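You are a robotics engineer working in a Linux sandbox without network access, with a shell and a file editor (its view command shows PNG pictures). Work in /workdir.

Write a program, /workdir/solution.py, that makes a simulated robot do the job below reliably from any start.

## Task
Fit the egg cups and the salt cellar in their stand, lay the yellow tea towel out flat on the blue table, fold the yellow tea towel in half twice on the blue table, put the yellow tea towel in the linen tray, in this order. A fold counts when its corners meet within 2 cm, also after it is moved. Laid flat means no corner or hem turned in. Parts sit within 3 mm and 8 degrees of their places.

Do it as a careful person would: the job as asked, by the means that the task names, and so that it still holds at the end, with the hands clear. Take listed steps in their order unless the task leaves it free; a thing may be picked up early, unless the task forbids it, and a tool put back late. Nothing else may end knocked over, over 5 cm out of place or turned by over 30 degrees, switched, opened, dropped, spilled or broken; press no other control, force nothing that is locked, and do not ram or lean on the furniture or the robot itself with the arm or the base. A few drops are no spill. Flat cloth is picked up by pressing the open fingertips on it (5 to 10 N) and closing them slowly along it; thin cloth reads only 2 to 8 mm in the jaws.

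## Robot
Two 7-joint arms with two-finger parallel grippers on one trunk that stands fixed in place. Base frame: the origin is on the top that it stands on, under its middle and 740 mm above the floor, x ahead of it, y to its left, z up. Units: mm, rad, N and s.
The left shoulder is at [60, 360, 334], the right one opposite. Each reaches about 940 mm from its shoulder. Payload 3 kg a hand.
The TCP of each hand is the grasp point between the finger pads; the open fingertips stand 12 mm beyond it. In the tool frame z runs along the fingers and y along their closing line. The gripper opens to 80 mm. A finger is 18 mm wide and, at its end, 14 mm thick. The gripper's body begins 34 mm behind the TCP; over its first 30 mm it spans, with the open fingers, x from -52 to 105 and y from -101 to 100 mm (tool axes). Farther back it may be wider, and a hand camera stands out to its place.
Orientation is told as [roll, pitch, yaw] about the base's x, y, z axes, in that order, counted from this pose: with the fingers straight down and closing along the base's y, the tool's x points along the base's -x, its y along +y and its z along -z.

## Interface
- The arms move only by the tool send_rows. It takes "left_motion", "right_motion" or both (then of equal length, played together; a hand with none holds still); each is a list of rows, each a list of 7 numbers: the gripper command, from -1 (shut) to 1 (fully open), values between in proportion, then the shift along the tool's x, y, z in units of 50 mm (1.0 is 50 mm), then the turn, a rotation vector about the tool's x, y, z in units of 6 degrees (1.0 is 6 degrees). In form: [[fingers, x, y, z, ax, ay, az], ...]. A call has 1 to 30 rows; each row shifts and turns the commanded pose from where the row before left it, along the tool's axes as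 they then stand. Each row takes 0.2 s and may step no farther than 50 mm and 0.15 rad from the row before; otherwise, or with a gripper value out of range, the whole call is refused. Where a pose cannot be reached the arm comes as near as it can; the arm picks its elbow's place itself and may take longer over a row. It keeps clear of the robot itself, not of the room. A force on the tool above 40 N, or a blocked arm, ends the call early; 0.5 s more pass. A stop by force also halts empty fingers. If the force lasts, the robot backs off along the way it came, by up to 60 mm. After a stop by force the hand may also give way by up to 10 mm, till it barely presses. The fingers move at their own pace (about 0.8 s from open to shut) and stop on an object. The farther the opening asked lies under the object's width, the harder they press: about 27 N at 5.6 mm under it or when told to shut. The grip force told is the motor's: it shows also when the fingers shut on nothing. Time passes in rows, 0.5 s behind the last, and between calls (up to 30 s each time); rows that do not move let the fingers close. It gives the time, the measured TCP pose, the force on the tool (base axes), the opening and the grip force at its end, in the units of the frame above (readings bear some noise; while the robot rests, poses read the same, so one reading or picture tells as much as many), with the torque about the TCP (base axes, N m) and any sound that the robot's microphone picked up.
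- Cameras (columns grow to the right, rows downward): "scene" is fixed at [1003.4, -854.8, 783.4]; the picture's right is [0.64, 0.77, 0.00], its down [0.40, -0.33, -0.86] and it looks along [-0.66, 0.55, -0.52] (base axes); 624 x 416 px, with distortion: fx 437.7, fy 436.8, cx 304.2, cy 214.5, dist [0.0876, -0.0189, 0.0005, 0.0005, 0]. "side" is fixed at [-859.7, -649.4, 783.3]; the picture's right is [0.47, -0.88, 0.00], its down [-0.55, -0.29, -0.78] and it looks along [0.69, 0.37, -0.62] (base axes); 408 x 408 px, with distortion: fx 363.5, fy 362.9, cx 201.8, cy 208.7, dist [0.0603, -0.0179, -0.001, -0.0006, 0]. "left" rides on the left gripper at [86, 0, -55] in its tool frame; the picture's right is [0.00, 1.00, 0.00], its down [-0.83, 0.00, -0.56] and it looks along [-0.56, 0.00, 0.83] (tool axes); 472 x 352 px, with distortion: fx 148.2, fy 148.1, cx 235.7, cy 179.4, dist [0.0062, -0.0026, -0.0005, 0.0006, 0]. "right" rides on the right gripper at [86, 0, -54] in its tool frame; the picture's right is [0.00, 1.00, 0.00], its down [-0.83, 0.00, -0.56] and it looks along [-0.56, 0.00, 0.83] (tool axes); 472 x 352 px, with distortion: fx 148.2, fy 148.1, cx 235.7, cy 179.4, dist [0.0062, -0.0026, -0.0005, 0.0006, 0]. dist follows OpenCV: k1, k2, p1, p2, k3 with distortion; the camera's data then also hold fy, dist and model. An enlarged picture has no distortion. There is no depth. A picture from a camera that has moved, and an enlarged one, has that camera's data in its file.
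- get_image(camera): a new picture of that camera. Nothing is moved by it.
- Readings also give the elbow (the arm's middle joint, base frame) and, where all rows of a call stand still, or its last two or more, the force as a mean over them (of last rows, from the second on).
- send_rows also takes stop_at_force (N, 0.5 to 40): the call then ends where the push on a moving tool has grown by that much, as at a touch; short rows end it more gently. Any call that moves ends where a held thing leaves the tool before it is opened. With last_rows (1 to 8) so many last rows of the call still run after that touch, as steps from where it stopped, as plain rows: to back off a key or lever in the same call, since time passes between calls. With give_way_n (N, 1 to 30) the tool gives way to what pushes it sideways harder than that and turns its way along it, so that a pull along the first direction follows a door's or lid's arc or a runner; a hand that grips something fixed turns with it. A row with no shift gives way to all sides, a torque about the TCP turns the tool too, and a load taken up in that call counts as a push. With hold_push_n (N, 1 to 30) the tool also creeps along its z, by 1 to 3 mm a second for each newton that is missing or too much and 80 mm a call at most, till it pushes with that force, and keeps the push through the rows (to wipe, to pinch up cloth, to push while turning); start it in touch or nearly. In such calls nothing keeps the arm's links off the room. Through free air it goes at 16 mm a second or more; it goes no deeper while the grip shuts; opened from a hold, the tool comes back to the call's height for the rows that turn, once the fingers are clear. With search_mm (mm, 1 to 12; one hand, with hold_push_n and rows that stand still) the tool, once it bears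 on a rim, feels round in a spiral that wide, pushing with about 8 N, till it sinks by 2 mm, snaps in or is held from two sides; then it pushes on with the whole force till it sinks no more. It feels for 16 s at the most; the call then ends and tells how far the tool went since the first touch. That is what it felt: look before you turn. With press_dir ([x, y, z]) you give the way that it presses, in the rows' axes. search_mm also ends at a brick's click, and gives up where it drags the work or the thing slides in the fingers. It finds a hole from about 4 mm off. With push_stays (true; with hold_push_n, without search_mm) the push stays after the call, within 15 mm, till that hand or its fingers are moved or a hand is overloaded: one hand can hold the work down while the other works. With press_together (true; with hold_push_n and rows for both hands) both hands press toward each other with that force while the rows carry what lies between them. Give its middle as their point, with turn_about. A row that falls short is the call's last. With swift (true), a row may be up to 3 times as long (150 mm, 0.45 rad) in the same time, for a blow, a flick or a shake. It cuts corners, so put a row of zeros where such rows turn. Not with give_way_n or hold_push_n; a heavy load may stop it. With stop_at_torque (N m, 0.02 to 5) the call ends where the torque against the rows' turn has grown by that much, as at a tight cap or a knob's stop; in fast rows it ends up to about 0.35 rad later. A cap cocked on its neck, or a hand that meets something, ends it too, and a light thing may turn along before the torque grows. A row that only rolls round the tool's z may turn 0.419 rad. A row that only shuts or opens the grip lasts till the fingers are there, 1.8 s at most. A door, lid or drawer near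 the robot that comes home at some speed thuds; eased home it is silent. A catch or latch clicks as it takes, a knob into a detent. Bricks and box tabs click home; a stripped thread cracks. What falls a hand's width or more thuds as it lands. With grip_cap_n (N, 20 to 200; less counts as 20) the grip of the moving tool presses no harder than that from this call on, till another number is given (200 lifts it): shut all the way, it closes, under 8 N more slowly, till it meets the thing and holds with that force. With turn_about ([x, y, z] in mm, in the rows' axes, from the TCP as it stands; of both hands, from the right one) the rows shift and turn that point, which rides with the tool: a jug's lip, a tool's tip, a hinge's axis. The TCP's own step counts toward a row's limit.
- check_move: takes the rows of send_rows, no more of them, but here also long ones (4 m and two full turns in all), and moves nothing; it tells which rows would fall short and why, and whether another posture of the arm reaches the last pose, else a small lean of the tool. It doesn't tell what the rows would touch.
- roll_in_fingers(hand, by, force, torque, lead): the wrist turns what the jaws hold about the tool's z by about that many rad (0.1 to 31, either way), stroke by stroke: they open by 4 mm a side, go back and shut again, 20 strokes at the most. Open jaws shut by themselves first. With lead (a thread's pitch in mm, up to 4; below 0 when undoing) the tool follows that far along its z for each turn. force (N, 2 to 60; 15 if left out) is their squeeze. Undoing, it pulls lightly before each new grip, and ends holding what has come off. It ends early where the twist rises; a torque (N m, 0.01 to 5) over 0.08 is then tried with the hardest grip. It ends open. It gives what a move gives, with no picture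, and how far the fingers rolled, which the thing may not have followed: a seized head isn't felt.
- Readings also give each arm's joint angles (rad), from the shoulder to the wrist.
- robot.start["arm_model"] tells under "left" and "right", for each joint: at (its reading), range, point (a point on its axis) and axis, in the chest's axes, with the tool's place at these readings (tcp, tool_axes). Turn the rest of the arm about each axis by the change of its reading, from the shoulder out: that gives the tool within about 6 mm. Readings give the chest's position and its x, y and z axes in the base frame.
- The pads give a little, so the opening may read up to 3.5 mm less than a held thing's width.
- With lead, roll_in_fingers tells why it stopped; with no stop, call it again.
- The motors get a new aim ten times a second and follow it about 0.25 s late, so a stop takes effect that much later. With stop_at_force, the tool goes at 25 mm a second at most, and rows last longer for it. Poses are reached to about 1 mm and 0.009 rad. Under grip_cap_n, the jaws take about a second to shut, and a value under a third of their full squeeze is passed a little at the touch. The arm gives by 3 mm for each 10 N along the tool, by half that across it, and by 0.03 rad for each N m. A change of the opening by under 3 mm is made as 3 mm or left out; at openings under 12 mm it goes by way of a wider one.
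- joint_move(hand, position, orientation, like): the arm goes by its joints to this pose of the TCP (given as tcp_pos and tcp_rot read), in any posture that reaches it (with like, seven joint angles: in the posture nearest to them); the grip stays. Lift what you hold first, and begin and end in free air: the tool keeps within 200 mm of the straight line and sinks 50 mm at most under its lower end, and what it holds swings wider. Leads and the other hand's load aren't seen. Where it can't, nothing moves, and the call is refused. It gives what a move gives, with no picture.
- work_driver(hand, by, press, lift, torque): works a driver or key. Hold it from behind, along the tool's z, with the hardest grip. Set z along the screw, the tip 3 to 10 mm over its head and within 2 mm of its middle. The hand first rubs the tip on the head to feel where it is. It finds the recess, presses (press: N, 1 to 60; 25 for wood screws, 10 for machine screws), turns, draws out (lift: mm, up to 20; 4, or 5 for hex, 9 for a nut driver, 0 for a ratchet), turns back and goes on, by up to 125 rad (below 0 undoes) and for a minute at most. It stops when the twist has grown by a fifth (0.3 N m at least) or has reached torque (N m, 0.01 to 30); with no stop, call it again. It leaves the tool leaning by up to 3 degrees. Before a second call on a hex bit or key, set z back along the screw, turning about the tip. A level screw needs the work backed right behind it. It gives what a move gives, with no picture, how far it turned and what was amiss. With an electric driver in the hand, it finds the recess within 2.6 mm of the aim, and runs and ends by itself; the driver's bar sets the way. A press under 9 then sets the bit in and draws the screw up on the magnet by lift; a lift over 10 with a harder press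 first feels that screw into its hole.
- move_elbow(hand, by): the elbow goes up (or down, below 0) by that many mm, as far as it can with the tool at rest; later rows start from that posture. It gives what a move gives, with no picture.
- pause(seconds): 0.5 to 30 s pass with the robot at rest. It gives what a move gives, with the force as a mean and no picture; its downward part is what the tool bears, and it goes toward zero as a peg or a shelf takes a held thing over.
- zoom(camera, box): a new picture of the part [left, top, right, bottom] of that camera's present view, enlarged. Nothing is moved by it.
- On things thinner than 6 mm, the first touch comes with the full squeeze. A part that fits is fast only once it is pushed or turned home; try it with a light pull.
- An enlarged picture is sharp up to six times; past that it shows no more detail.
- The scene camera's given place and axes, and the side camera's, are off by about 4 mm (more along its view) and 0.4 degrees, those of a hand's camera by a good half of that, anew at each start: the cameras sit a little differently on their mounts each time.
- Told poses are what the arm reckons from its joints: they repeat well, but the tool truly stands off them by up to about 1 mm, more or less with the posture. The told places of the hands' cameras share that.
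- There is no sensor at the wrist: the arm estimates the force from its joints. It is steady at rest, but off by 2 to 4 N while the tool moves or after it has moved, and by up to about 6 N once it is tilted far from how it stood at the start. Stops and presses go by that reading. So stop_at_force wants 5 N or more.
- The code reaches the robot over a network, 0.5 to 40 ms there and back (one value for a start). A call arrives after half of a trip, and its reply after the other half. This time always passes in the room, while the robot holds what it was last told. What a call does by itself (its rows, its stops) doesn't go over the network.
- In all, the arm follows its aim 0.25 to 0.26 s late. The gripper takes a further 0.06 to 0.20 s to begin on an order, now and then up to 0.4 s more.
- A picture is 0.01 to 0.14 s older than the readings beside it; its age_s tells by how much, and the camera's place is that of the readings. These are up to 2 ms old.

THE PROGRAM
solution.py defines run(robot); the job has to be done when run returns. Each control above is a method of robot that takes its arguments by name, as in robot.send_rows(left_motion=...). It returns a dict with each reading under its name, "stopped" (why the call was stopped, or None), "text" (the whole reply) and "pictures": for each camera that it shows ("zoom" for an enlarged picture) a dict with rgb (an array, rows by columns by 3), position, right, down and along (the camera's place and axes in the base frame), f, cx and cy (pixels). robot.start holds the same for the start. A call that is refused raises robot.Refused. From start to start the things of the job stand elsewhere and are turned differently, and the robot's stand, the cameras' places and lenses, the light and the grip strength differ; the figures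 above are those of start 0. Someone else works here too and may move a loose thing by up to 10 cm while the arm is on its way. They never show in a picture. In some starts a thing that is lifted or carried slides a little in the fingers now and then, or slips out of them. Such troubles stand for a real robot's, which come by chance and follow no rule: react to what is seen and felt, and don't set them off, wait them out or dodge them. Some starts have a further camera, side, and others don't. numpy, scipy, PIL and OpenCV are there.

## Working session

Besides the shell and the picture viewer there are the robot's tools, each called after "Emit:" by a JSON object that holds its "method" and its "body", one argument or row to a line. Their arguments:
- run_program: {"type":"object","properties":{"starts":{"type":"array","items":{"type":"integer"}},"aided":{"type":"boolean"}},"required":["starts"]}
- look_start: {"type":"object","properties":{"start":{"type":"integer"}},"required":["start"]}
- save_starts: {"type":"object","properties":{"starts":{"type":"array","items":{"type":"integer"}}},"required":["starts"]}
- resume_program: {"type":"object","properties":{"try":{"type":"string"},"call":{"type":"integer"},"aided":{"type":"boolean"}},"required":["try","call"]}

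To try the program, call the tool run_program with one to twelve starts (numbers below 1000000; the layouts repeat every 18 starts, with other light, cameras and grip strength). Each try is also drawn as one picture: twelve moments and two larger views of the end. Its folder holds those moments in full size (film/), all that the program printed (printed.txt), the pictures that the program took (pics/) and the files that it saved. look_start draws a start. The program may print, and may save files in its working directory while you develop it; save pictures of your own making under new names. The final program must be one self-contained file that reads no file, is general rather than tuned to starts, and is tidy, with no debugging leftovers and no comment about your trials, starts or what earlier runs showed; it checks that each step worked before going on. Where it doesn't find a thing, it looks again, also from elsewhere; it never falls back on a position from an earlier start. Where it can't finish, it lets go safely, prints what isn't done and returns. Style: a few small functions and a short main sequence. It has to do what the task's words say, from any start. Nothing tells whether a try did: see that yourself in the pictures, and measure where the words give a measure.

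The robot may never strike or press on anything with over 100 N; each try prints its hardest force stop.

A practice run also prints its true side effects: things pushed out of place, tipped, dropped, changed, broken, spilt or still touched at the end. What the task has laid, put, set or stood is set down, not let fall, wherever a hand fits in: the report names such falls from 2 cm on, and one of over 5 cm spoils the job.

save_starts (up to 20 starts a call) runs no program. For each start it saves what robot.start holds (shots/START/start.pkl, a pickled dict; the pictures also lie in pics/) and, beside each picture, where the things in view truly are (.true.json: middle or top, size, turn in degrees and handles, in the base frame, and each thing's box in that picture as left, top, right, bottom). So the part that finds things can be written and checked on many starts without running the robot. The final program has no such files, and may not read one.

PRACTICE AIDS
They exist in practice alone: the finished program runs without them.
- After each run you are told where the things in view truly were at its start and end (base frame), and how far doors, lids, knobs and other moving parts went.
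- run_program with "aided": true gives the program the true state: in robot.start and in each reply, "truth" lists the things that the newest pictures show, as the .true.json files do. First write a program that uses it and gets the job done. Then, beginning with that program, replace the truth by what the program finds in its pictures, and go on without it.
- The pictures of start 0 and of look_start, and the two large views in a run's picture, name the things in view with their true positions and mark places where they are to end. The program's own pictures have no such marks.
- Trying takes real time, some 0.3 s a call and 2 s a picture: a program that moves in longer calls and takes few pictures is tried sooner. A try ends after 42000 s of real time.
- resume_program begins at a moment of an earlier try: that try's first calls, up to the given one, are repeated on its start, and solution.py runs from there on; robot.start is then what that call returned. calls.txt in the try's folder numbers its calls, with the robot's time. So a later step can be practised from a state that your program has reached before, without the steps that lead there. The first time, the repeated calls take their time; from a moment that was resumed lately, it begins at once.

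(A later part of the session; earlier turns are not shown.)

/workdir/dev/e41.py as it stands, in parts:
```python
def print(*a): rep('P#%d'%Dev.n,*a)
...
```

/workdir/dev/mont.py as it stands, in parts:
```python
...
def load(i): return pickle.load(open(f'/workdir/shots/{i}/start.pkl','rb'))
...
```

```bash
cd /workdir/dev; cat devlib.py clothdev.py e41.py e30.py e62.py trace.py
```

```text
# ======================= development only
import os, time, builtins, traceback, pickle
np.set_printoptions(precision=1, suppress=True, linewidth=200, formatter={'float': lambda v: '%.1f' % v, 'int': lambda v: '%d' % v})
def log(*a):
    with open('log.txt', 'a') as f: builtins.print(*a, file=f)
def rep(*a):
    log('REP',*a)
    with open('rep.txt','a') as f: builtins.print(*a,file=f)
def S(a): return str(np.round(np.asarray(a,float)).astype(int).tolist()).replace(' ','')
try: START = int(os.getcwd().split('start')[-1])
except Exception: START = 0
VAR = START // 18
class Dev:
    truth = {}; n = 0; t0 = time.time(); k = 0; tag = ''; table = None; cams = {}
def note_truth(r):
    for name in {t['name'] for t in r.get('truth') or []}:
        Dev.truth[name] = [t for t in r['truth'] if t['name'] == name]
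_call = Rig.call
def dev_call(self, name, **k):
    t = time.time(); r = _call(self, name, **k); note_truth(r); Dev.n += 1
    if name == 'check_move':
        if 'short' in r['text']: log('#%d' % Dev.n, 'check', r['text'][:260].replace('\n', ' | '))
    elif name in ('zoom','get_image'):
        p=next(iter(r['pictures'].values())) if name=='get_image' else r['pictures']['zoom']; Dev.k+=1; f='s%02d_%s_%s'%(Dev.k,Dev.tag,k['camera'][0])
        cv2.imwrite(f+'.png',np.ascontiguousarray(p['rgb'][:,:,::-1])); log('#%d'%Dev.n,f)
        pickle.dump(({a:b for a,b in p.items() if a!='rgb'},{a:b for a,b in self.state.items() if a not in('pictures','truth')},dict(Dev.truth)),open(f+'.pkl','wb'))
    elif 'left_tcp_pos' in r:
        hs = [h for h in HANDS if h + '_motion' in k or k.get('hand') == h] or list(HANDS); T=Dev.table
        def P(h):
            m=self.measured(h); return np.r_[T.of(m),m[2],np.degrees(m[3]-T.angle),np.degrees(m[4:]@T.axes.T)] if T else np.r_[m[:3],np.degrees(m[3:])]
        log('#%d' % Dev.n, name[:9], 't', r['t'], *['%s %s F%s w%s/%s q%s e%s' % (h[0], P(h), S(r[h + '_wrist_force']), r[h + '_width'], r[h + '_grip_force'], str([round(float(v), 2) for v in r[h + '_joint angles']]).replace(' ', ''), S(r[h + '_elbow'])) for h in hs],
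            (r['stopped'] or '')[:90], *[(a, r[a]) for a in r if name!='move_elbow' and any(w in a for w in('reach','short','sound','heard'))])
        if r['stopped'] and 'its limit' in r['stopped']: rep('!%s #%d'%(r['stopped'].split(' at ')[1][:5],Dev.n),Dev.tag)
    return r
Rig.call = dev_call
def snap(rig, tag, xy=(190,100), z=0, r=380, cam='scene'):
    old=Dev.tag; Dev.tag=tag
    if cam not in Dev.cams: Dev.cams[cam] = rig.robot.start['pictures'].get(cam) or rig.call('get_image', camera=cam)['pictures'][cam]
    p = Dev.cams[cam]; d = np.r_[Dev.table.at(xy),z] - p['position']; z = d @ p['along']; u = p['f'] * (d @ p['right']) / z + p['cx']; v = p['f'] * (d @ p['down']) / z + p['cy']; w = p['f'] * r / z
    H, W = p['rgb'].shape[:2]; w=min(w,W/2); u=np.clip(u,w,W-w); v=np.clip(v,w*H/W,H-w*H/W)
    rig.call('zoom', camera=cam, box=[float(u - w), float(v - w * H / W), float(u + w), float(v + w * H / W)]); Dev.tag=old
def guarded(f):
    def run(robot):
        note_truth(robot.start)
        try: f(robot)
        except Exception as e:
            log(traceback.format_exc()); rep('EXC #%d'%Dev.n, repr(e)[:150], [x.name for x in traceback.extract_tb(e.__traceback__)][2:])
        log('REAL', int(time.time() - Dev.t0))
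    return run
def true_table():
    t=Dev.truth['blue table'][0]; Dev.table=Table(t['top'][:2],wrap(np.radians(t['yaw'])+np.pi/2)); return Dev.table
def tw(): return Dev.truth['yellow tea towel'][0]
def tc(): c=np.array(tw()['own_corners']); return np.c_[Dev.table.of(c),c[:,2]]
def tell(tag,*more):
    if 'yellow tea towel' not in Dev.truth: return rep(tag,*more)
    c=tc(); rep(tag,'#%d'%Dev.n,tw()['lies_open'],'top',int(tw()['top_z']),S([length(c[i]-c[i-1]) for i in range(4)]),*more); log('corners',S(c))
def gaps(): c=tc(); return S([length(c[i]-c[j]) for i,j in((0,3),(1,2),(0,1),(2,3),(0,2),(1,3))])
def watch(name,after=None):
    f=globals()[name]
    def g(*a,**k):
        old=Dev.tag; Dev.tag=name if name not in('survey','towel_on_table','pinch','stretch') else old; log('>>',name)
        try: r=f(*a,**k)
        finally: Dev.tag=old
        if after: after(r,*a,**k)
        return r
    globals()[name]=g
def true_tray(T):
    if 'linen tray inside' not in Dev.truth: return np.r_[T.tray]
    t=Dev.truth['linen tray inside'][0]; return np.r_[T.of(t['top']),wrap(np.radians(t["yaw"])-T.angle+np.pi/2,T.tray[1] if T.tray else 0.7,np.pi)]
def sizes(p): c=p.corners; return S([length(c[i]-c[i-1]) for i in range(4)])
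def w_survey(p,rig,T,hands=HANDS,*a,**k):
    c=tc()
    if len(hands)<2: return
    if p.area>.62*TOWEL.prod():
        k=[np.argmin(length(c[:,:2]-x)) for x in p.corners]; log('corners',S(c))
        rep('F#%d'%Dev.n,'z'+S(c[k,2]),'off'+S(length(c[k,:2]-p.corners)),'tip'+S(length(p.tips-p.corners)),'m%d'%p.misfit(TOWEL),'FLAT'*bool(p.is_flat()))
    else: rep('sv#%d'%Dev.n,'A%.2f'%(p.area/TOWEL.prod()),*([sizes(p),'m%d'%min(p.misfit(TWICE_FOLDED),p.misfit(ONCE_FOLDED))] if 'fold' in Dev.tag or 'load' in Dev.tag else []))
watch('survey',w_survey)
watch('pinch',lambda r,rig,T,spots,*a,**k: rep('p'+Dev.tag.replace('pinch_','')[:3],*['%s%s/%d'%(h[0],rig.width(h),rig.state[h+'_grip_force']) if rig.width(h)>1.2 else h[0]+'X' for h in spots]))
watch('stretch',lambda r,*a: rep('span',int(r)))
_pt=pinch_tip
def pinch_tip(rig,T,h,p,tip,*a):
    log('tip',S(tip)); rep('e%d a%d'%(length(tc()[:,:2]-tip).min(),np.degrees(p.angles[length(p.edge-tip).argmin()]))); return _pt(rig,T,h,p,tip,*a)
watch('pinch_tip'); watch('stroke',lambda r,*a,**k: rep('ramp' if len(a)<6 else 'in')); watch('lay_out',lambda *a: rep('out'))
watch('see_tray',lambda r,rig,T: log('tray',S(np.r_[T.tray]*[1,1,57.3]),'err',F1((np.r_[T.tray]-true_tray(T))*[1,1,57.3])))
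watch('slide_tray',lambda r,rig,T,*a: rep('tray #%d'%Dev.n,S(true_tray(T)*[1,1,57.3])))
watch('check_cameras',lambda r,rig,T: rep('cam',*[F1(rig.camera_error[h]) for h in HANDS]))
def w_pm(rig,T,p):
    c=tc()[:,:2]; m=[(c[i]+c[i-1])/2 for i in range(4)]; log('mid err',F1(nearest(np.array(m),p.near)-p.near),F1(nearest(np.array(m),p.far)-p.far)); return _pm(rig,T,p)
_pm=pinch_middle; pinch_middle=w_pm
def close_ups(rig,T,tag):
    old=Dev.tag; Dev.tag=tag; c=tc()
    m=c.mean(0)[:2]; h=min(HANDS,key=lambda h: length(T.of(rig.aim[h])-m))
    if rig.aim[h][2]>200: look(rig,h,square(T.at(m),50,8))
    Dev.tag=old
_fo=fold_once
def fold_once(rig,T,p):
    try: return _fo(rig,T,p)
    finally: rep('FOLD1',S(sorted(eval(gaps()))[:2])); log(S(tc()))
watch('load_tray',lambda r,rig,T: (snap(rig,'loaded',T.tray[0],0,220),0))
for n in 'fetch_towel hold_corners choose_flap lay_out_by_flap pinch_corners pinch_middle take_right_edge hang_over_edge grip_edge fold_once fold_again drop_towel'.split(): watch(n)
_rd=relay_by_diagonal
def relay_by_diagonal(rig,T,p,s): rep('DIAG',s[0]); return _rd(rig,T,p,s)
watch('relay_by_diagonal')
watch('flatten',lambda r,rig,*a,**k: snap(rig,'flat'))
_ft=find_table
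def find_table(rig): Dev.table=_ft(rig); return Dev.table
def print(*a): rep('P#%d'%Dev.n,*a)
_fs=fill_stand
def fill_stand(rig,T):
    try: _fs(rig,T)
    except Trouble as e: rep('PARTS FAILED'); T.stand=true_stand(); rest(rig,T,'left')
SURVEYS=11
def stack(): c=tc(); c=c[np.argsort(c[:,2])]; return 'G%d x%s y%s z%s'%(max(eval(gaps())),S(c[:,0]-c[0,0]),S(c[:,1]-c[0,1]),S(c[:,2]))
_fo2=fold_once
def fold_once(rig,T,p):
    Dev.trace=1
    try: return _fo2(rig,T,p)
    except Trouble: Dev.trace=0; raise
_fa2=fold_again
def fold_again(rig,T,p):
    try: p=_fa2(rig,T,p)
    except Trouble: Dev.trace=0; raise
    finally: rep('F2',stack())
    return p
watch('draw_to_edge'); watch('twice_folded',lambda r,*a: Dev.tag=='load_tray' and rep('DR',stack(),S(r.corners[[0,3]])))
watch('load_tray',lambda *a: (setattr(Dev,'trace',0),rep('LD',stack())))
class Enough(BaseException): pass
_c3=Rig.call
def capped(self,name,**k):
    if Dev.n>=CAP: rep('CAP'); raise KeyError('cap')
    return _c3(self,name,**k)
Rig.call=capped; CAP=800
ROUNDS=4
watch('towel_in_tray',lambda p,v,T: rep('intray',sizes(p),'m%d'%p.misfit(TWICE_FOLDED),'curl'+S(p.curls),S(p.points.min(0)),S(p.points.max(0))))
watch('empty_tray')
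def _ck(r,rig,T):
    rep('CHECK',stack()); c=tc().mean(0); old=Dev.tag; Dev.tag='loose'; look(rig,'left',square(T.at(c[:2]+[-35,35]),75,10)); Dev.tag=old
watch('check_tray',_ck)
_run=run
@guarded
def run(robot):
    _run(robot); rig=Rig(robot); snap(rig,'end',Dev.table.tray[0],0,220); tell('END',gaps(),'t',int(Dev.time))
_dc=Rig.call
def dc(self,name,**k):
    r=_dc(self,name,**k); Dev.time=r.get('t',getattr(Dev,'time',0)); return r
Rig.call=dc
watch('take_right_edge',lambda r,rig,*a: rep('grips',rig.width('left'),rig.width('right')))
def see(rig,T,tag):
    c=tc(); rep(tag,stack(),S(c.mean(0))); snap(rig,tag,c.mean(0)[:2]-[20,50*(1 if tag[0]!='L' else -1)],5,110)
def bend(rig,T,h='left',gapx=16,z=-14,opening=26.,dy=36):
    c=tc(); y=c[:,1].mean()-dy; rig.opening[h]=opening
    rig.go({h:[T.pose(h,(FRONT+gapx,y),120,0.0)]}); rig.go({h:[T.pose(h,(FRONT+gapx,y),45,0.0)]},25.)
    rig.move({h:[T.pose(h,(FRONT+gapx,y),z,0.0)]},8.); see(rig,T,'bent')
    rig.go({h:[T.pose(h,(FRONT+60,y),z+10,0.0),T.pose(h,(FRONT+50,y),130,0.0)]},15.); see(rig,T,'after')
def pat(rig,T,way,h='left',floor=4.,opening=0.,depth=1.5,wait=0,yaw=0.0,tag='pat'):
    c=tc(); p=c[:,:2].mean(0)+way; rig.opening[h]=opening
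    low=T.pose(h,p,15,yaw); low[2]=tip_drop(low)+floor+3.5
    rig.go({h:[T.pose(h,p,120,yaw)]}); rig.come_down({h:shifted(low,dz=25)}); rig.move({h:[low]},6.); rig.press({h:depth})
    if wait: rig.call('pause',seconds=wait)
    rep('down',stack(),S(rig.force(h))); rig.rise([h],100); see(rig,T,tag)
def dz(): return np.ptp(tc()[:,2])
def iron(rig,T,p,h='left'):
    a=unit(p.corners[1]-p.corners[2]); o=-across(a); c=p.corners[1]
    pts=[c-110*a-50*o,c-110*a-16*o,c-100*a-8*o,c-8*a-8*o]; last=T.pose(h,pts[-1],15,-np.pi/2)
    path=[np.r_[T.at(q),tip_drop(last)+z,last[3:]] for q,z in zip(pts,(16,13,7,7))]; rig.opening[h]=0.
    rig.go({h:[T.pose(h,pts[0],100,-np.pi/2)]}); rig.come_down({h:path[0]}); rig.move({h:path[1:]},7.5); rig.rise([h],100)
def drag(rig,T,xy,dx,h='right'):
    low=T.pose(h,xy,21,np.pi/2); rig.opening[h]=44.
    rig.go({h:[shifted(low,dz=70)]}); rig.go({h:[low]},18.); rig.press({h:1.6}); rig.move({h:[shifted(rig.aim[h],*dx*T.axes[0],-.2)]},5.); rig.rise([h],40)
def stereo(rig,T):
    old=Dev.tag; Dev.tag='stereo'; c=tc().mean(0)
    look(rig,'left',square(T.at(c[:2]+[-35,35]),75,10)); rig.shift(['left'],*110*T.axes[0]); look(rig,'left',square(T.at(c[:2]+[-35,35]),75,10)); Dev.tag=old
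_dte=draw_to_edge
def draw_to_edge(rig,T,p):
    see(rig,T,'F2'); big=dz()>7.5
    if big:
        stroke(rig,T,p,{'left':1},8,layers=4); see(rig,T,'stroked')
    if dz()>8.5: iron(rig,T,p); see(rig,T,'ironed')
    if dz()>8.5: pat(rig,T,(-16,-30),opening=20.,wait=20)
    if big: p=survey(rig,T)
    big=dz()>9.5
    _dte(rig,T,p)
    if big:
        xy=T.of(rig.aim['right']); dx=FRONT+40-tc()[:,0].mean(); drag(rig,T,xy+[-40,45],dx); rest(rig,T,'right'); see(rig,T,'drawn'); bend(rig,T)
        survey(rig,T); drag(rig,T,xy+[dx-40,45],-dx); see(rig,T,'back')
class Done(Exception): pass
_cfo=check_folds
def check_folds(p):
    try: _cfo(p); rep('folds ok')
    except Trouble as e: rep(e)
    rig,T=Dev.rig,Dev.table; stereo(rig,T)
    if dz()>8.5: pat(rig,T,(-30,16),floor=9,opening=20.,yaw=-np.pi/2,tag='Lpat')
    raise Done()
_pta=put_towel_away
def put_towel_away(rig,T):
    global slide_tray
    Dev.rig=rig
    try: _pta(rig,T)
    finally: slide_tray=lambda *a: None
watch('trails',lambda r,*a: r or rep('no trail')); CAP=720; ROUNDS=3; SURVEYS=7
_c2=Rig.call
def traced(self,name,**k):
    r=_c2(self,name,**k)
    if getattr(Dev,'trace',0) and name=='send_rows': log('   C',S(tc()))
    return r
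Rig.call=traced
```

```bash
cd /workdir/dev; cat parts/*.py > ../solution.py; ls ../runs/*/s*_flat_s.png | wc -l; ls ../runs/*/s*_flat_s.png | cut -d/ -f3 | cut -c1-3 | uniq -c | tr '\n' ' '; cat ld.py; cat parts/d_table.py; cat ../runs/099_start284/rep.txt | head -40
```

```text
120
      2 024       3 029       2 046       1 051      11 057       1 058      12 065      17 077      12 079      12 087      12 088      14 093      12 095       1 098       8 099 import glob,pickle,json,sys
for _f in sorted(glob.glob('/workdir/dev/parts/*.py')): exec(compile(open(_f).read(),_f,'exec'))
np.set_printoptions(precision=2,suppress=True,linewidth=200)
def tile(ims,cols,out='/workdir/dev/v.png'):
    H=max(i.shape[0] for i in ims); W=max(i.shape[1] for i in ims); ims=[np.pad(i if i.ndim==3 else np.dstack([i]*3),((0,H-i.shape[0]+2),(0,W-i.shape[1]+2),(0,0))) for i in ims]
    ims+=[ims[0]*0]*(-len(ims)%cols); cv2.imwrite(out,np.vstack([np.hstack(ims[i:i+cols]) for i in range(0,len(ims),cols)])[:,:,::-1].astype(np.uint8))
def rgb_of(c):
    l,w,y=np.moveaxis(c,-1,0); g=l+y/3; r=l-y/6+w/2; b=l-y/6-w/2
    return np.clip(np.exp(np.dstack([r,g,b]))-6,0,255).astype(np.uint8)
def tab(tr): t=tr['blue table'][0]; return Table(t['top'][:2],wrap(np.radians(t['yaw'])+np.pi/2))
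def loadv(f):
    p,st,tr=pickle.load(open(f[:-4]+'.pkl','rb'))
    if 'rgb' not in p: p['rgb']=cv2.imread(f[:-4]+'.png')[:,:,::-1].copy()
    return View(p,st,{'l':'left','r':'right'}.get(f[-5],'right' if 'heap' in f else None)),st,tr


# ---------------------------------------------------------------- the table

TABLE_HALF = np.array([375.0, 625.0])
TRAY_HALF = np.array([162.5, 117.5])
TABLE = Box(TABLE_HALF, (-25.0, 0.0), False)
TRAY = Box(TRAY_HALF, (12.0, 30.0), True)
STAND = Box((66.0, 66.0), (0.0, 16.0), True)


def tip_drop(p):
    """How far the fingertips stand under the TCP."""
    return 12 * np.cos(length(p[..., 4:])) + 9 * np.sin(abs(dot(p[..., 4:], heading(p[..., 3]))[..., 0]))


def strain(hand, poses):
    """By how much poses leave the arm too folded, too stretched, or with its elbow far behind the shoulder."""
    along = axes_of(poses)[..., 2]
    flange = poses[..., :3] - HAND * along - SHOULDER[hand]
    wrist = flange - WRIST * unit(flange - dot(flange, along) * along)
    span = length(wrist)
    bend = np.arccos(np.clip((span ** 2 + 327 ** 2 - 393 ** 2) / (654 * span), -1, 1))
    elbow = 327 * np.cos(np.arctan2(wrist[..., 2], length(wrist[..., :2])) + bend)
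    return np.maximum(0, np.maximum(236 - span, span - 675)) + np.maximum(0, -110 - elbow)


class Table:
    """The blue table, with a frame of its own: x toward its front edge, y along it to the left."""

    def __init__(self, centre, angle):
        self.centre, self.angle = np.asarray(centre, float), angle
        self.obstacles = MAST_BALLS
        self.tray = self.stand = None
        self.eased = np.zeros(2)
        self.shunned = {h: [] for h in HANDS}
        self.failed_poses = []

    @property
    def axes(self):
        return np.array([heading(self.angle), across(heading(self.angle))])

    def set_front(self, left, right):
        """Moves the frame a little, so that the front edge goes through two of its points."""
        middle, way = self.at((left + right) / 2), (left - right) @ self.axes
        self.angle = angle_of(-across(way))
        self.centre = middle - np.array([TABLE_HALF[0], (left[1] + right[1]) / 2]) @ self.axes

    def at(self, xy):
        return self.centre + np.asarray(xy, float) @ self.axes

    def of(self, point):
        return (np.asarray(point, float)[..., :2] - self.centre) @ self.axes.T

    def pose(self, hand, xy, z, yaw, free=False, lean=(0.0, 0.0)):
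        """A pose with no more lean, beside the given one, than the arm needs: along its heading or, if free, along the arm."""
        xy = self.at(xy)
        yaw = wrist_yaw(hand, xy, yaw + self.angle)
        leans = np.arange(-0.62 - min(z, 200) / 500, 0.36 + min(z, 400) / 450, 0.02).round(2)
        leans = np.r_[0.0, leans]
        poses = np.tile(pose(xy, z, yaw), (len(leans), 1))
        poses[:, 4:] = leans[:, None] * heading(bearing(hand, xy) if free else yaw) + np.asarray(lean) @ self.axes
        crowding = np.maximum(0, 8 - gap(hand_balls(poses[:, :3], axes_of(poses)), self.obstacles))
        return poses[np.argmin(strain(hand, poses) + 3 * crowding + 10 * abs(leans))]

    def pair(self, centre, span, z, turn=0.0):
        """Poses of the hands face to face: side by side, or after a quarter turn with the left one nearer."""
        way = heading(np.pi / 2 + turn) * span / 2
        poses = {h: self.pose(h, centre + SIDE[h] * way, z, turn - SIDE[h] * np.pi / 2, z > 100 or centre[0] > 300) for h in HANDS}
        return {h: p if span > 260 or p[4:].any() else np.r_[p[:4], 0.08 * heading(p[3])] for h, p in poses.items()}


def find_table(rig):
    """The table, on which both arms stand, and the tray on it."""
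    views = [View(picture, rig.state, name if name in HANDS else None) for name, picture in rig.robot.start["pictures"].items()]
    centre, angle, _ = TABLE.find(views, lambda grid, angle: np.minimum(
        *[inside(SHOULDER[h][:2], grid, angle, TABLE_HALF) for h in HANDS]) > 20)
    table = Table(centre, angle)
    centre, angle, _ = TRAY.find(views, lambda grid, _: inside(table.of(grid), 0, 0, TABLE_HALF) > 100)
    table.tray = table.of(centre), wrap(angle - table.angle, 0, np.pi)
    return table


def follow(rig, pairs, step=48.0):
    rig.go({h: [pair[h] for pair in pairs] for h in pairs[0]}, step)


def lift(rig, table, hands, z, step=48.0):
    """Takes hands straight up, if they are lower than that."""
    low = [h for h in hands if rig.aim[h][2] < z - 1]
    poses = {h: table.pose(h, table.of(rig.aim[h]), z, rig.aim[h][3] - table.angle) for h in low}
    if low:
        rig.go({h: [np.r_[p[:3], rig.aim[h][3], p[4:]]] for h, p in poses.items()}, step)


def swing(rig, hand, goal, radius, z):
    """Takes a hand to a pose on an arc round its own foot."""
    start = rig.aim[hand]
    first, last = bearing(hand, start), bearing(hand, goal)
    shares = np.linspace(0, 1, int(abs(last - first) / 0.45) + 2)[1:-1]
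    lean = np.clip((z - 450) / 550, 0, 0.55)
    arc = [pose(SHOULDER[hand][:2] + heading(b) * radius, z, start[3] + (goal[3] - start[3]) * k, heading(b) * lean)
           for k, b in zip(shares, first + (last - first) * shares)]
    rig.go({hand: arc + [goal]})
    rig.raise_elbows([hand])


def top_view(views, points):
    """The colours at a grid of points, each from the views that look down on it most steeply, less the table's."""
    total, weights = 0.0, 1e-12
    for view in views:
        colour, seen = view.sample(points)
        if seen.sum() > 50:
            bare = seen & (colour[..., 1] < np.percentile(colour[seen, 1], 15) + 0.1)
            weight = seen * unit(view.position - points)[..., 2] ** 12
            total, weights = total + weight[..., None] * (colour - np.median(colour[bare], axis=0)), weights + weight
    return (total / np.atleast_3d(weights) + np.zeros(points.shape)).astype(np.float32), weights > 1e-9


def disc(radius):
    return cv2.getStructuringElement(cv2.MORPH_ELLIPSE, (2 * radius + 1, 2 * radius + 1))


def main_part(mask, weights):
    """The connected part of a mask that has the most weight, with its holes filled."""
    labels, count = ndimage.label(mask)
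    if not count:
        return mask > 0
    return ndimage.binary_fill_holes(labels == 1 + np.argmax(ndimage.sum(weights, labels, range(1, count + 1))))
survey #3 t9 True stand [2,-5] seated 0 c4 c6 c2 c7 s7
set_down #18 l p0.0
P#31 Looking again, because the stand is no longer where it was
survey #40 t85 True stand [1,1] seated 0 c4 c6 c3 c7 s3
seat #69 l p0.2 1 off 0 z34
seat #86 l p0.2 2 off 1 z34
seat #104 l p0.0 3 off 1 z34
seat #123 l p0.0 4 off 2 z34
seat #142 l p0.0 5 off 1 z43
survey #145 t227 True stand [4,-2] seated 5
tray #159 [172,512,0]
pfet r4.3/43
sv#195 A0.16
e1 a105
ptip l2.9/29
e4 a111
ptip r2.5/30
span 580
e10 a144
ptip r2.5/31
span 452
out
F#265 z[9,-35,-80,14] off[6,65,42,17] tip[7,2,5,12] m11 
in
F#273 z[9,10,14,10] off[6,8,20,13] tip[7,6,15,4] m10 
cam [-1.1,0.9] [-1.1,3.8]
ramp
ramp
F#299 z[9,9,12,10] off[4,6,13,9] tip[6,5,7,3] m8 FLAT
pmid l2.5/30 r2.9/15
sv#325 A0.50 [361,254,365,230] m4
FOLD1 [14,29]
ptak l1.8/42
grips 1.8 2.5
sv#363 A0.24 [171,247,176,239] m3
F2 G38 x[0,3,8,7] y[0,-6,-3,-33] z[1,4,5,17]
F2 G38 x[0,3,8,7] y[0,-6,-3,-33] z[1,4,5,17] [373,208,7]
ramp
stroked G38 x[0,3,9,7] y[0,-5,-4,-33] z[1,4,6,17] [373,208,7]
ironed G29 x[0,3,8,13] y[0,-5,-2,-19] z[1,4,6,18] [373,213,7]
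```

```bash
cd /workdir/dev; cat parts/e3_fit.py
```

```text
# ---------------------------------------------------------------- fitting the parts in their stand

PITCHES = np.array([0.0, 0.2, -0.2, 0.4, -0.4, 0.6, -0.6, 0.8, -0.8, -1.0])
FITTING_PITCHES = 4
NEAREST_HOLE = 160.0
STAND_LIMIT = np.array([320.0, -298.0])
SURVEYS = 16
# Where a hole is sought in turn: ahead of where the camera sees it, and to the left of that.
NUDGES = [(0, 0), (1.7, 0), (-1.7, 0), (0.5, 1.6), (0.5, -1.6), (3.2, 0), (-3.2, 0)]
LYING_GRIP = 43.0
# For taking a part that lies: whether the hand's camera looks toward its top (1) or its foot (-1), and the hand's pitch.
LYING_TAKES = list(itertools.product((1, -1), (0.4, 0.25, 0.0, -0.4, -0.8)))


class Reach:
    """A way for a hand to come down on a point: its pose there, its posture above, and what that costs."""

    def __init__(self, hand, low, joints, cost, anew):
        self.hand, self.low, self.joints, self.cost, self.anew = hand, low, joints, cost, anew

    def approach(self, rig, table):
        """Brings the hand above the point, with another heading if the first will not do. Tells whether it could."""
        rest(rig, table, OTHER[self.hand])
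        for _ in range(3):
            if travel(rig, table, self.hand, self.joints):
                self.low[3] = wrap(self.low[3], rig.aim[self.hand][3])
                if rig.can({self.hand: [self.low]}):
                    return True
                table.failed_poses.append(self.low)
            self.shun(table)
            other = self.anew()
            if other.cost > self.cost + 45:
                break
            self.low, self.joints = other.low, other.joints
        return False

    def shun(self, table):
        table.shunned[self.hand] = table.shunned[self.hand][-7:] + [self.joints]


def backed(low):
    """A pose above another, from which the fingers point at it."""
    return shifted(low, dz=80.0) - np.concatenate([85 * axes_of(low)[..., :2, 2], 0 * low[..., 2:]], -1)


def straight(low):
    return [shifted(low, dz=80.0), low, backed(low)]


def slanting(low):
    return [backed(low), low - np.pad(25 * axes_of(low)[..., 2], ((0, 0), (0, 3))), low]


def sideways(low):
    return [low + np.pad(80 * across(heading(low[:, 3])), ((0, 0), (0, 4))), low]


def fan(xy, z, pitches):
    return np.array([[pitched(xy, z, yaw, pitch) for yaw in YAWS] for pitch in pitches])


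def alike(poses, other):
    return (length((poses - other)[:, :3]) < 9) & (abs(axes_of(poses) - axes_of(other)).max((1, 2)) < 0.1)


def reaches(rig, table, hand, rows, things, path=straight, margin=24.0):
    """For each row of poses, the best way for a hand to come to one of them by that kind of path."""
    low = rows.reshape(-1, 6)
    space = Space(table, hand, rest_posture(table, OTHER[hand]), things)
    joints, costs = space.best_postures(np.stack(path(low), 1), margin)
    costs += np.nan_to_num(abs(joints[:, 6] - joints_of(rig, hand)[6]) + joints[:, 0] ** 4 / 2) + 15 * length(low[:, 4:])
    costs += 1.5 * (low[:, 2] - low[:, 2].min()) + 70 * sum(alike(low, failed) for failed in table.failed_poses[-10:])
    best = costs.reshape(len(rows), -1).argmin(1) + np.arange(len(rows)) * rows.shape[1]
    return [Reach(hand, low[k].copy(), joints[k], costs[k], lambda row=row: reaches(rig, table, hand, row[None], things, path, margin)[0])
            for k, row in zip(best, rows)]


def come_to(rig, table, rows, things, path=straight):
    """Brings whichever hand is fittest to the beginning of a reach, and tells that; or None."""
    options = sorted((r for hand in HANDS for r in reaches(rig, table, hand, rows, things, path)), key=lambda r: r.cost)
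    return next((r for r in options if r.cost < 160 and r.approach(rig, table)), None)


def free_spot(table, setting, part):
    """A bare place on the table that both hands reach with ease."""
    grid = lattice((100, -200), (320, 200), 10.0).reshape(-1, 2)
    others = [p.xy for p in setting.others(part)] + [*holes_of(setting.stand, CUP)]
    room = np.minimum(length(grid[:, None] - table.of(others)).min(1), 30 - inside(grid, *table.tray, TRAY_HALF))
    return table.at(grid[np.argmin(length(grid - [200, -50]) + 5 * np.maximum(0, 130 - room))])


def standing_moves(rig, table, setting, part, hole):
    """Ways to take a part and bring it to a hole or, if that is too awkward, to a free spot; each with its cost."""
    kind, things, spot = part.kind, setting.things(part), free_spot(table, setting, part)
    for hand in HANDS:
        idle = 8 * (length(joints_of(rig, hand) - rest_posture(table, hand)) < 0.2)
        takes = reaches(rig, table, hand, fan(part.xy, part.floor + kind.grip, PITCHES), things, slanting)
        if hole is not None:
            puts = reaches(rig, table, hand, fan(hole, HOLE_FLOOR + kind.grip, PITCHES[:FITTING_PITCHES]), things)
            yield from ((take.cost + put.cost + idle, take, put, True) for take, put in zip(takes, puts))
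        if length(spot - part.xy) > 40:
            puts = reaches(rig, table, hand, fan(spot, kind.grip, PITCHES), things)
            yield from ((take.cost + put.cost + idle + 40, take, put, False) for take, put in zip(takes, puts))


def slab(centre, angle, half, top):
    """Balls that cover the top of a low, rectangular thing."""
    return lifted(lifted(centre + turned(lattice(12 - half, half, 27.0).reshape(-1, 2), angle), top - 18), 19.0)


def fallen_moves(rig, table, setting, part):
    """Ways to take a part that lies and to stand it on a free spot or, if that is too awkward, to lay it there."""
    (*xy, z), (turn, rise), spot = part.along(LYING_GRIP), part.lie[3:], free_spot(table, setting, part)
    things = [balls + [0, 0, 6, 4] for balls in setting.things(part)]
    things += [slab(*setting.stand, STAND.half, STAND_TOP), slab(table.at(table.tray[0]), table.tray[1] + table.angle, TRAY_HALF, 30.0)]
    plans = [(1.47, LYING_GRIP, 0, [0.0]), (part.kind.lying_rise, 24.0, 60, [0.0]), (rise, 24.0, 80, [-0.75, -0.4, 0.4, 0.75])]
    for hand, (final_rise, height, detour, skews) in itertools.product(HANDS, plans):
        rows = [[pitched(xy, max(z, least), turn + skew + np.pi * (side < 0), pitch) for least in (17.0, STAND_TOP + 15) for skew in skews]
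                for side, pitch in LYING_TAKES]
        takes = reaches(rig, table, hand, np.array(rows), things, slanting, 10.0)
        pitches = [pitch + side * (final_rise - rise) for side, pitch in LYING_TAKES]
        puts = reaches(rig, table, hand, fan(spot, height, pitches), things, straight, 10.0)
        yield from ((take.cost + put.cost + detour, take, put, False) for take, put in zip(takes, puts))


def look_closely(rig, hand, part, reach):
    """Where a part stands, if it is still within that reach of where it was seen."""
    view = look(rig, hand, square(part.xy, reach + 45, 30))
    found = part.kind.find([view], lattice(part.xy - reach, part.xy + reach, 0.6), part.floor)
    if not found:
        raise Trouble(f"{part.kind.name} is no longer where it was")
    return found[0]


def take_part(rig, part, reach):
    hand, low, high = reach.hand, reach.low, rig.aim[reach.hand]
    if part.lie is None:
        low[:2] = part.xy = look_closely(rig, hand, part, 28.0)
    rig.opening[hand] = part.kind.opening if part.lie is None else CUP.opening
    rig.go({hand: [shifted(low, *(-45 * axes_of(low)[:, 2]))]}, step=16.0)
    if rig.move({hand: [low]}, stop_at_force=10.0) and rig.aim[hand][2] > low[2] + 5:
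        raise Trouble(f"the fingers met something on their way to {part.kind.name}")
    rig.grip([hand], 0.0)
    withdraw(rig, hand, [shifted(low, dz=14), high])
    check_part(rig, hand)


def check_part(rig, hand):
    if rig.width(hand) < 15 or not rig.holds(hand):
        raise Trouble("the part is not in the fingers")


def release_part(rig, hand, kind):
    """Opens the fingers and takes them up along their own line."""
    low = rig.aim[hand] = rig.measured(hand)
    rig.grip([hand], min(rig.width(hand) + 12, kind.opening))
    withdraw(rig, hand, [shifted(low, dz=24), backed(low)])


def set_down(rig, hand, kind, low):
    """Lowers a part till it stands on whatever is under it."""
    rig.move({hand: [shifted(low, dz=14)]}, step=24.0, stop_at_force=12.0)
    rig.move({hand: [shifted(low, dz=-6)]}, step=3.0, stop_at_force=6.0)
    release_part(rig, hand, kind)


def refit_stand(rig, hand, setting):
    view = look(rig, hand, square(setting.stand[0], 90, STAND_TOP))
    centre, angle, plain = STAND.fit([view], *setting.stand)
    if plain < 0.25 or length(centre - setting.stand[0]) > 18:
        raise Trouble("the stand is no longer where it was")
    setting.stand = centre, angle
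    return view


def seat_part(rig, setting, kind, reach):
    """Brings the foot of the part over its hole, by seeing the two together, and lowers it in."""
    hand, low, hang = reach.hand, reach.low, kind.grip
    view = refit_stand(rig, hand, setting)
    hole = round_edge(view, nearest(holes_of(setting.stand, kind), low[:2]), 6.0, STAND_TOP, kind.hole, 2.2, [-1.0, 0.0, 0.0])
    tcp = rig.measured(hand)
    offset = round_edge(look(rig, hand, square(tcp[:2], 30, tcp[2] - hang)), tcp[:2], 8.0, tcp[2] - hang, kind.foot, 1.3) - tcp[:2]
    offset -= 0.75 * heading(low[3]) + 1.8 * low[4:]
    for nudge in NUDGES:
        above = np.r_[hole - offset, STAND_TOP + hang + 10, low[3:]]
        if rig.move({hand: [above]}, step=5.0, stop_at_force=12.0) and rig.aim[hand][2] > above[2] + 4:
            raise Trouble("something is in the way over the hole")
        check_part(rig, hand)
        hole = round_edge(look(rig, hand, square(hole, 30, STAND_TOP)), hole, 3.0, STAND_TOP, kind.hole, 1.2, [-1.0, 0.0, 0.0])
        aim = np.r_[hole - offset + turned(nudge, low[3]), STAND_TOP + hang + 3, low[3:]]
        rig.go({hand: [aim]}, step=4.0)
        rig.aim[hand] = rig.measured(hand)
        rig.move({hand: [aim, shifted(aim, dz=HOLE_FLOOR - STAND_TOP - 3.5)]}, step=2.0, stop_at_force=6.0)
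        if rig.measured(hand)[2] - hang < HOLE_FLOOR + 3.5:
            setting.parts.append(Part(kind, nearest(holes_of(setting.stand, kind), hole), HOLE_FLOOR))
            return release_part(rig, hand, kind)
    raise Trouble(f"{kind.name} does not go into its hole")


def move_part(rig, table, setting, part, moves):
    """Carries out the best of such moves that has a free way. Tells whether there was one."""
    for cost, take, put, direct in sorted(moves, key=lambda move: move[0])[:14]:
        space = Space(table, take.hand, rest_posture(table, OTHER[take.hand]))
        if cost < 200 and space.way(take.joints, put.joints) and take.approach(rig, table):
            break
    else:
        return False
    hand, kind = take.hand, part.kind
    try:
        take_part(rig, part, take)
        if not put.approach(rig, table):
            raise Trouble(f"the arm cannot bring {kind.name} to its place")
        check_part(rig, hand)
        if direct:
            setting.parts.remove(part)
            seat_part(rig, setting, kind, put)
            return True
    except Trouble:
        if rig.holds(hand) and take.approach(rig, table):
            set_down(rig, hand, kind, take.low)
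        table.failed_poses.append(take.low)
        take.shun(table)
        put.shun(table)
        raise
    set_down(rig, hand, kind, put.low)
    part.xy, part.floor = put.low[:2], 0.0
    return True


def pick_up_fallen(rig, table, setting, part):
    """Sees from two places whether a part lies, and how; if so, takes it to a free spot. Tells whether it did."""
    reach = come_to(rig, table, backed(fan(part.xy, 70.0, (0.0, -0.3, -0.6))), setting.things(), sideways)
    if reach:
        rig.grip([reach.hand], 80.0)
        views = [look(rig, reach.hand, square(part.xy, 70, 20))]
        rig.go({reach.hand: [reach.low]})
        views.append(look(rig, reach.hand, square(part.xy, 70, 20)))
        grid = lattice(part.xy - 39, part.xy + 40, 1.5)
        for cup in setting.standing(CUP, views, grid):
            if part.kind is CUP and all(length(cup.xy - p.xy) > 25 for p in setting.others(part)):
                part.xy, part.floor, part.lie = cup.xy, cup.floor, None
                return False
        guesses = [p.lie for p in [part] + setting.lying(part.kind, views, grid[::2, ::2]) if p.lie is not None]
        lie, plain = max((part.kind.fit_lying(views, guess) for guess in guesses[:2]), key=lambda fit: fit[1], default=(None, 0.0))
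        if plain < 0.35 or abs(lie[4]) > 0.8:
            reach.shun(table)
            return False
        part.xy, part.lie = lie[:2], lie
    return part.lie is not None and move_part(rig, table, setting, part, fallen_moves(rig, table, setting, part))


def ease_stand(rig, table, setting):
    """Draws the stand a little aside, if its holes are too near an arm's foot or if it is in the towel's way."""
    (centre, angle), shifts = setting.stand, lattice((-110, -110), (111, 111), 2.0).reshape(-1, 2)
    nearness = NEAREST_HOLE - length(holes_of(setting.stand, CUP) + shifts[:, None] - SHOULDER["right"][:2]).min(1)
    faults = np.c_[length(shifts), nearness, length(table.eased + shifts) - 42, table.of(centre + shifts) - STAND_LIMIT]
    shift = shifts[np.argmin(np.maximum(0, faults) @ [1, 3, 5, 10, 10])]
    if length(shift) < 8 or setting.seated:
        return
    for part in setting.loose:
        if inside(part.xy, centre + shift, angle, STAND.half) > -(35 if part.kind is CUP else 75):
            move_part(rig, table, setting, part, standing_moves(rig, table, setting, part, None))
    point = centre + 42 * heading(wrap(angle, angle_of(shift), np.pi / 2))
    reach = come_to(rig, table, fan(point, STAND_TOP + 13, [0.0]), setting.things())
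    if reach:
        hand = reach.hand
        refit_stand(rig, hand, setting)
        rig.opening[hand] = 0.0
        rig.go({hand: [shifted(reach.low, dz=3)]}, step=16.0)
        rig.press({hand: 3.0})
        rig.move({hand: [shifted(rig.aim[hand], *shift)]}, step=4.0)
        drawn = 0.75 * (rig.measured(hand) - reach.low)[:2]
        rig.rise([hand], 110, step=24.0)
        rig.grip([hand], CUP.opening)
        setting.stand, table.eased = (centre + drawn, angle), table.eased + drawn
        refit_stand(rig, hand, setting)
        table.eased += setting.stand[0] - centre - drawn


def fit_parts(rig, table, setting):
    """Fits the parts that stand about: the cups first, and beginning with those nearest to the stand."""
    for _ in range(3):
        ease_stand(rig, table, setting)
    for _ in range(10):
        parts = sorted(setting.loose, key=lambda p: (-p.floor, p.kind is SALT, length(p.xy - setting.stand[0])))
        if not any(move_part(rig, table, setting, p, standing_moves(rig, table, setting, p, setting.hole_for(p))) for p in parts):
            return


def fill_stand(rig, table):
    """Works on the parts, and looks at them anew, till all of them sit in their stand."""
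    setting = None
    for attempt in range(SURVEYS):
        try:
            setting = survey_parts(rig, table, attempt, setting and any(p.kind is SALT for p in setting.seated))
            if len(setting.seated) == 5:
                table.stand, table.obstacles = setting.stand, np.vstack([table.obstacles, *setting.things()])
                table.shunned = {h: [] for h in HANDS}
                return
            doubtful = [part for part in setting.loose if part.kind is SALT and attempt]
            if not any(pick_up_fallen(rig, table, setting, part) for part in setting.fallen + doubtful):
                fit_parts(rig, table, setting)
        except (Trouble, ValueError, IndexError) as trouble:
            print("Looking again, because", trouble)
            for hand in HANDS:
                if rig.aim[hand][2] < 120:
                    with contextlib.suppress(Trouble):
                        release_part(rig, hand, CUP)
    raise Trouble("not all the parts sit in their stand")
```

```bash
cd /workdir/dev; cat > t128.py <<'EOF'
from ld import *
for f in sorted(glob.glob('../runs/099_start284/s*.pkl'),key=lambda f:int(f.split('/s')[-1].split('_')[0]))[:20]:
    p,st,tr=pickle.load(open(f,'rb')); k=[n for n in tr if 'stand' in n]
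    print(f.split('/')[-1],st['t'],[(n,tr[n][0].get('top',tr[n][0].get('middle')),tr[n][0].get('yaw')) for n in k][:1])
EOF
python3 t128.py; sed -n 1,60p ../runs/099_start284/log.txt | cut -c1-110
```

```text
s01_survey_parts_r.pkl 9.7 [('egg cup stand', None, -125.0)]
s02_look_closely_l.pkl 24.9 [('egg cup stand', None, -125.0)]
s03_refit_stand_l.pkl 43.6 [('egg cup stand', None, -125.0)]
s04_refit_stand_l.pkl 58.1 [('egg cup stand', None, -123.0)]
s05_survey_parts_r.pkl 71.0 [('egg cup stand', None, -123.0)]
s06_survey_parts_r.pkl 75.7 [('egg cup stand', None, -123.0)]
s07_survey_parts_r.pkl 85.0 [('egg cup stand', None, -123.0)]
s08_pick_up_fallen_r.pkl 101.2 [('egg cup stand', None, -123.0)]
s09_pick_up_fallen_r.pkl 102.2 [('egg cup stand', None, -123.0)]
s10_look_closely_l.pkl 113.8 [('egg cup stand', None, -123.0)]
s11_refit_stand_l.pkl 124.2 [('egg cup stand', None, -123.0)]
s12_seat_part_l.pkl 124.2 [('egg cup stand', None, -123.0)]
s13_seat_part_l.pkl 127.5 [('egg cup stand', None, -123.0)]
s14_look_closely_l.pkl 135.7 [('egg cup stand', None, -123.0)]
s15_refit_stand_l.pkl 144.3 [('egg cup stand', None, -123.0)]
s16_seat_part_l.pkl 144.3 [('egg cup stand', None, -123.0)]
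s17_seat_part_l.pkl 147.6 [('egg cup stand', None, -123.0)]
s18_look_closely_l.pkl 156.6 [('egg cup stand', None, -123.0)]
s19_refit_stand_l.pkl 165.3 [('egg cup stand', None, -123.0)]
s20_seat_part_l.pkl 165.3 [('egg cup stand', None, -123.0)]
>> survey_parts
>> travel
#1 joint_mov t 5.4 l [129.9 380.0 400.3 -90.1 0.0 0.0] F[1,1,-1] w79.9/0.0 q[-0.19,0.1,0.16,1.77,-0.02,1.27,-2
>> travel
#2 joint_mov t 9.7 r [127.6 -274.0 379.6 -74.9 0.2 0.2] F[2,0,0] w79.9/0.1 q[1.21,-0.81,-0.05,2.65,-0.04,1.29,
#3 s01_survey_parts_r
REP survey #3 t9 True stand [2,-5] seated 0 c4 c6 c2 c7 s7
>> ease_stand
>> move_part
options [('l', np.float64(0.0), np.float64(0.0), 1, 1, False), ('l', np.float64(0.2), np.float64(0.2), 4, 4, F
>> travel
#4 joint_mov t 22.1 r [-30.0 -850.4 460.4 239.9 0.1 -0.1] F[1,-1,-1] w79.9/0.0 q[-2.59,-0.58,-0.4,2.26,-0.21,1
>> travel
#5 joint_mov t 24.9 l [256.7 -284.1 141.7 -165.1 0.0 0.0] F[2,2,0] w79.9/0.1 q[1.07,0.36,0.12,2.12,-0.07,0.66,
>> take_part
>> look_closely
#7 s02_look_closely_l
close [-1.3,0.5] [-4.5,3.5]
#8 send_rows t 26.0 l [251.5 -282.2 107.3 -165.1 0.0 0.0] F[2,0,2] w51.8/0.0 q[1.07,0.42,0.12,2.14,-0.09,0.59,
#9 send_rows t 28.3 l [251.4 -282.3 62.3 -165.1 0.0 0.0] F[2,0,0] w51.8/0.0 q[1.07,0.52,0.12,2.13,-0.12,0.5,-2
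#10 send_rows t 30.0 l [251.3 -282.4 62.4 -164.7 0.0 0.0] F[2,1,1] w22.0/42.7 q[1.07,0.52,0.12,2.13,-0.12,0.5,
#11 send_rows t 31.3 l [257.2 -283.2 142.3 -165.2 0.0 0.0] F[2,2,0] w22.0/43.5 q[1.07,0.36,0.13,2.12,-0.07,0.6
took left cost 1 w 22.0
>> travel
#12 joint_mov t 32.6 l [243.8 -125.0 153.3 -132.6 2.1 -0.7] F[0,1,-1] w22.0/43.3 q[0.92,0.19,0.0,2.35,0.01,0.5
#13 joint_mov t 33.9 l [159.8 -9.8 142.5 -104.9 0.0 0.1] F[2,0,-1] w22.0/42.7 q[0.79,0.03,-0.11,2.62,0.0,0.5,-
>> set_down
#15 send_rows t 37.1 l [159.8 -10.3 74.9 -105.0 0.0 0.1] F[2,1,0] w22.0/42.7 q[0.77,0.23,-0.08,2.61,0.05,0.31,
#16 send_rows t 39.0 l [160.3 -11.3 62.3 -105.0 0.0 0.1] F[2,1,0] w22.0/42.4 q[0.76,0.27,-0.07,2.6,0.06,0.27,-
#17 send_rows t 39.9 l [160.3 -11.3 62.2 -105.0 0.0 0.1] F[3,1,0] w33.8/0.0 q[0.76,0.27,-0.07,2.6,0.06,0.27,-1
#18 send_rows t 41.2 l [160.1 -10.5 143.0 -105.0 0.1 0.1] F[2,2,-1] w33.8/0.0 q[0.76,0.03,-0.08,2.62,0.0,0.5,-
REP set_down #18 l p0.0
>> travel
#19 joint_mov t 43.6 l [232.2 -375.0 109.2 -119.9 0.1 -0.1] F[3,1,-1] w33.8/0.1 q[1.36,0.47,-0.01,2.04,0.01,0.
>> refit_stand
#21 s03_refit_stand_l
refit [2.4,-0.7] -0.9
#22 send_rows t 46.0 l [231.6 -376.7 32.7 -119.9 0.1 -0.1] F[2,1,0] w0.0/32.7 q[1.35,0.64,0.01,2.01,-0.01,0.49
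#23 send_rows t 47.3 l [232.1 -376.7 30.6 -119.9 -0.3 0.0] F[3,1,1] w0.0/32.4 q[1.34,0.65,0.01,2.0,-0.01,0.5,-
#24 send_rows t 48.6 l [232.4 -376.7 28.5 -119.9 -0.3 0.0] F[1,1,1] w0.0/33.1 q[1.34,0.65,0.01,2.0,-0.01,0.5,-
#25 send_rows t 49.9 l [232.6 -376.7 28.3 -119.9 -0.2 -0.0] F[1,1,3] w0.0/33.3 q[1.34,0.65,0.01,2.0,-0.01,0.5,
#26 send_rows t 51.2 l [232.5 -376.7 28.3 -119.9 -0.1 0.1] F[1,3,7] w0.0/32.8 q[1.34,0.65,0.01,2.0,-0.01,0.5,-
#27 send_rows t 52.5 l [232.6 -376.8 28.3 -119.9 -0.1 0.1] F[0,4,11] w0.0/32.9 q[1.34,0.65,0.01,2.0,-0.01,0.49
#28 send_rows t 55.3 l [219.4 -338.4 28.2 -120.0 0.0 0.0] F[0,-3,9] w0.0/33.1 q[1.29,0.59,0.01,2.12,-0.02,0.43
#29 send_rows t 56.8 l [218.5 -336.7 134.4 -119.9 -0.3 0.0] F[2,2,0] w0.0/33.3 q[1.29,0.35,0.02,2.16,-0.01,0.6
#30 send_rows t 58.1 l [218.6 -336.6 134.3 -119.9 -0.3 0.0] F[2,1,0] w65.9/0.1 q[1.29,0.35,0.02,2.16,-0.01,0.6
>> refit_stand
#31 s04_refit_stand_l
REP P#31 Looking again, because the stand is no longer where it was
>> survey_parts
>> travel
#32 joint_mov t 61.7 l [129.6 379.8 400.3 -89.8 0.2 -0.1] F[1,0,0] w65.9/0.1 q[-0.29,0.1,0.26,1.77,-0.02,1.27,
>> travel
#33 joint_mov t 71.0 r [127.6 -273.2 379.7 -75.3 0.0 -0.1] F[1,0,1] w79.9/0.2 q[1.22,-0.8,-0.06,2.65,-0.04,1.2
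#34 s05_survey_parts_r
>> travel
#35 joint_mov t 75.7 r [396.5 -297.8 380.1 240.0 -0.1 -0.1] F[0,2,-1] w79.9/0.0 q[0.18,-0.8,0.05,2.65,0.04,1.3
#36 s06_survey_parts_r
>> travel
#37 joint_mov t 81.1 r [214.6 -249.1 500.3 278.7 -3.4 18.7] F[0,-2,-1] w79.9/0.1 q[0.88,-0.98,-0.03,2.53,0.01,
```

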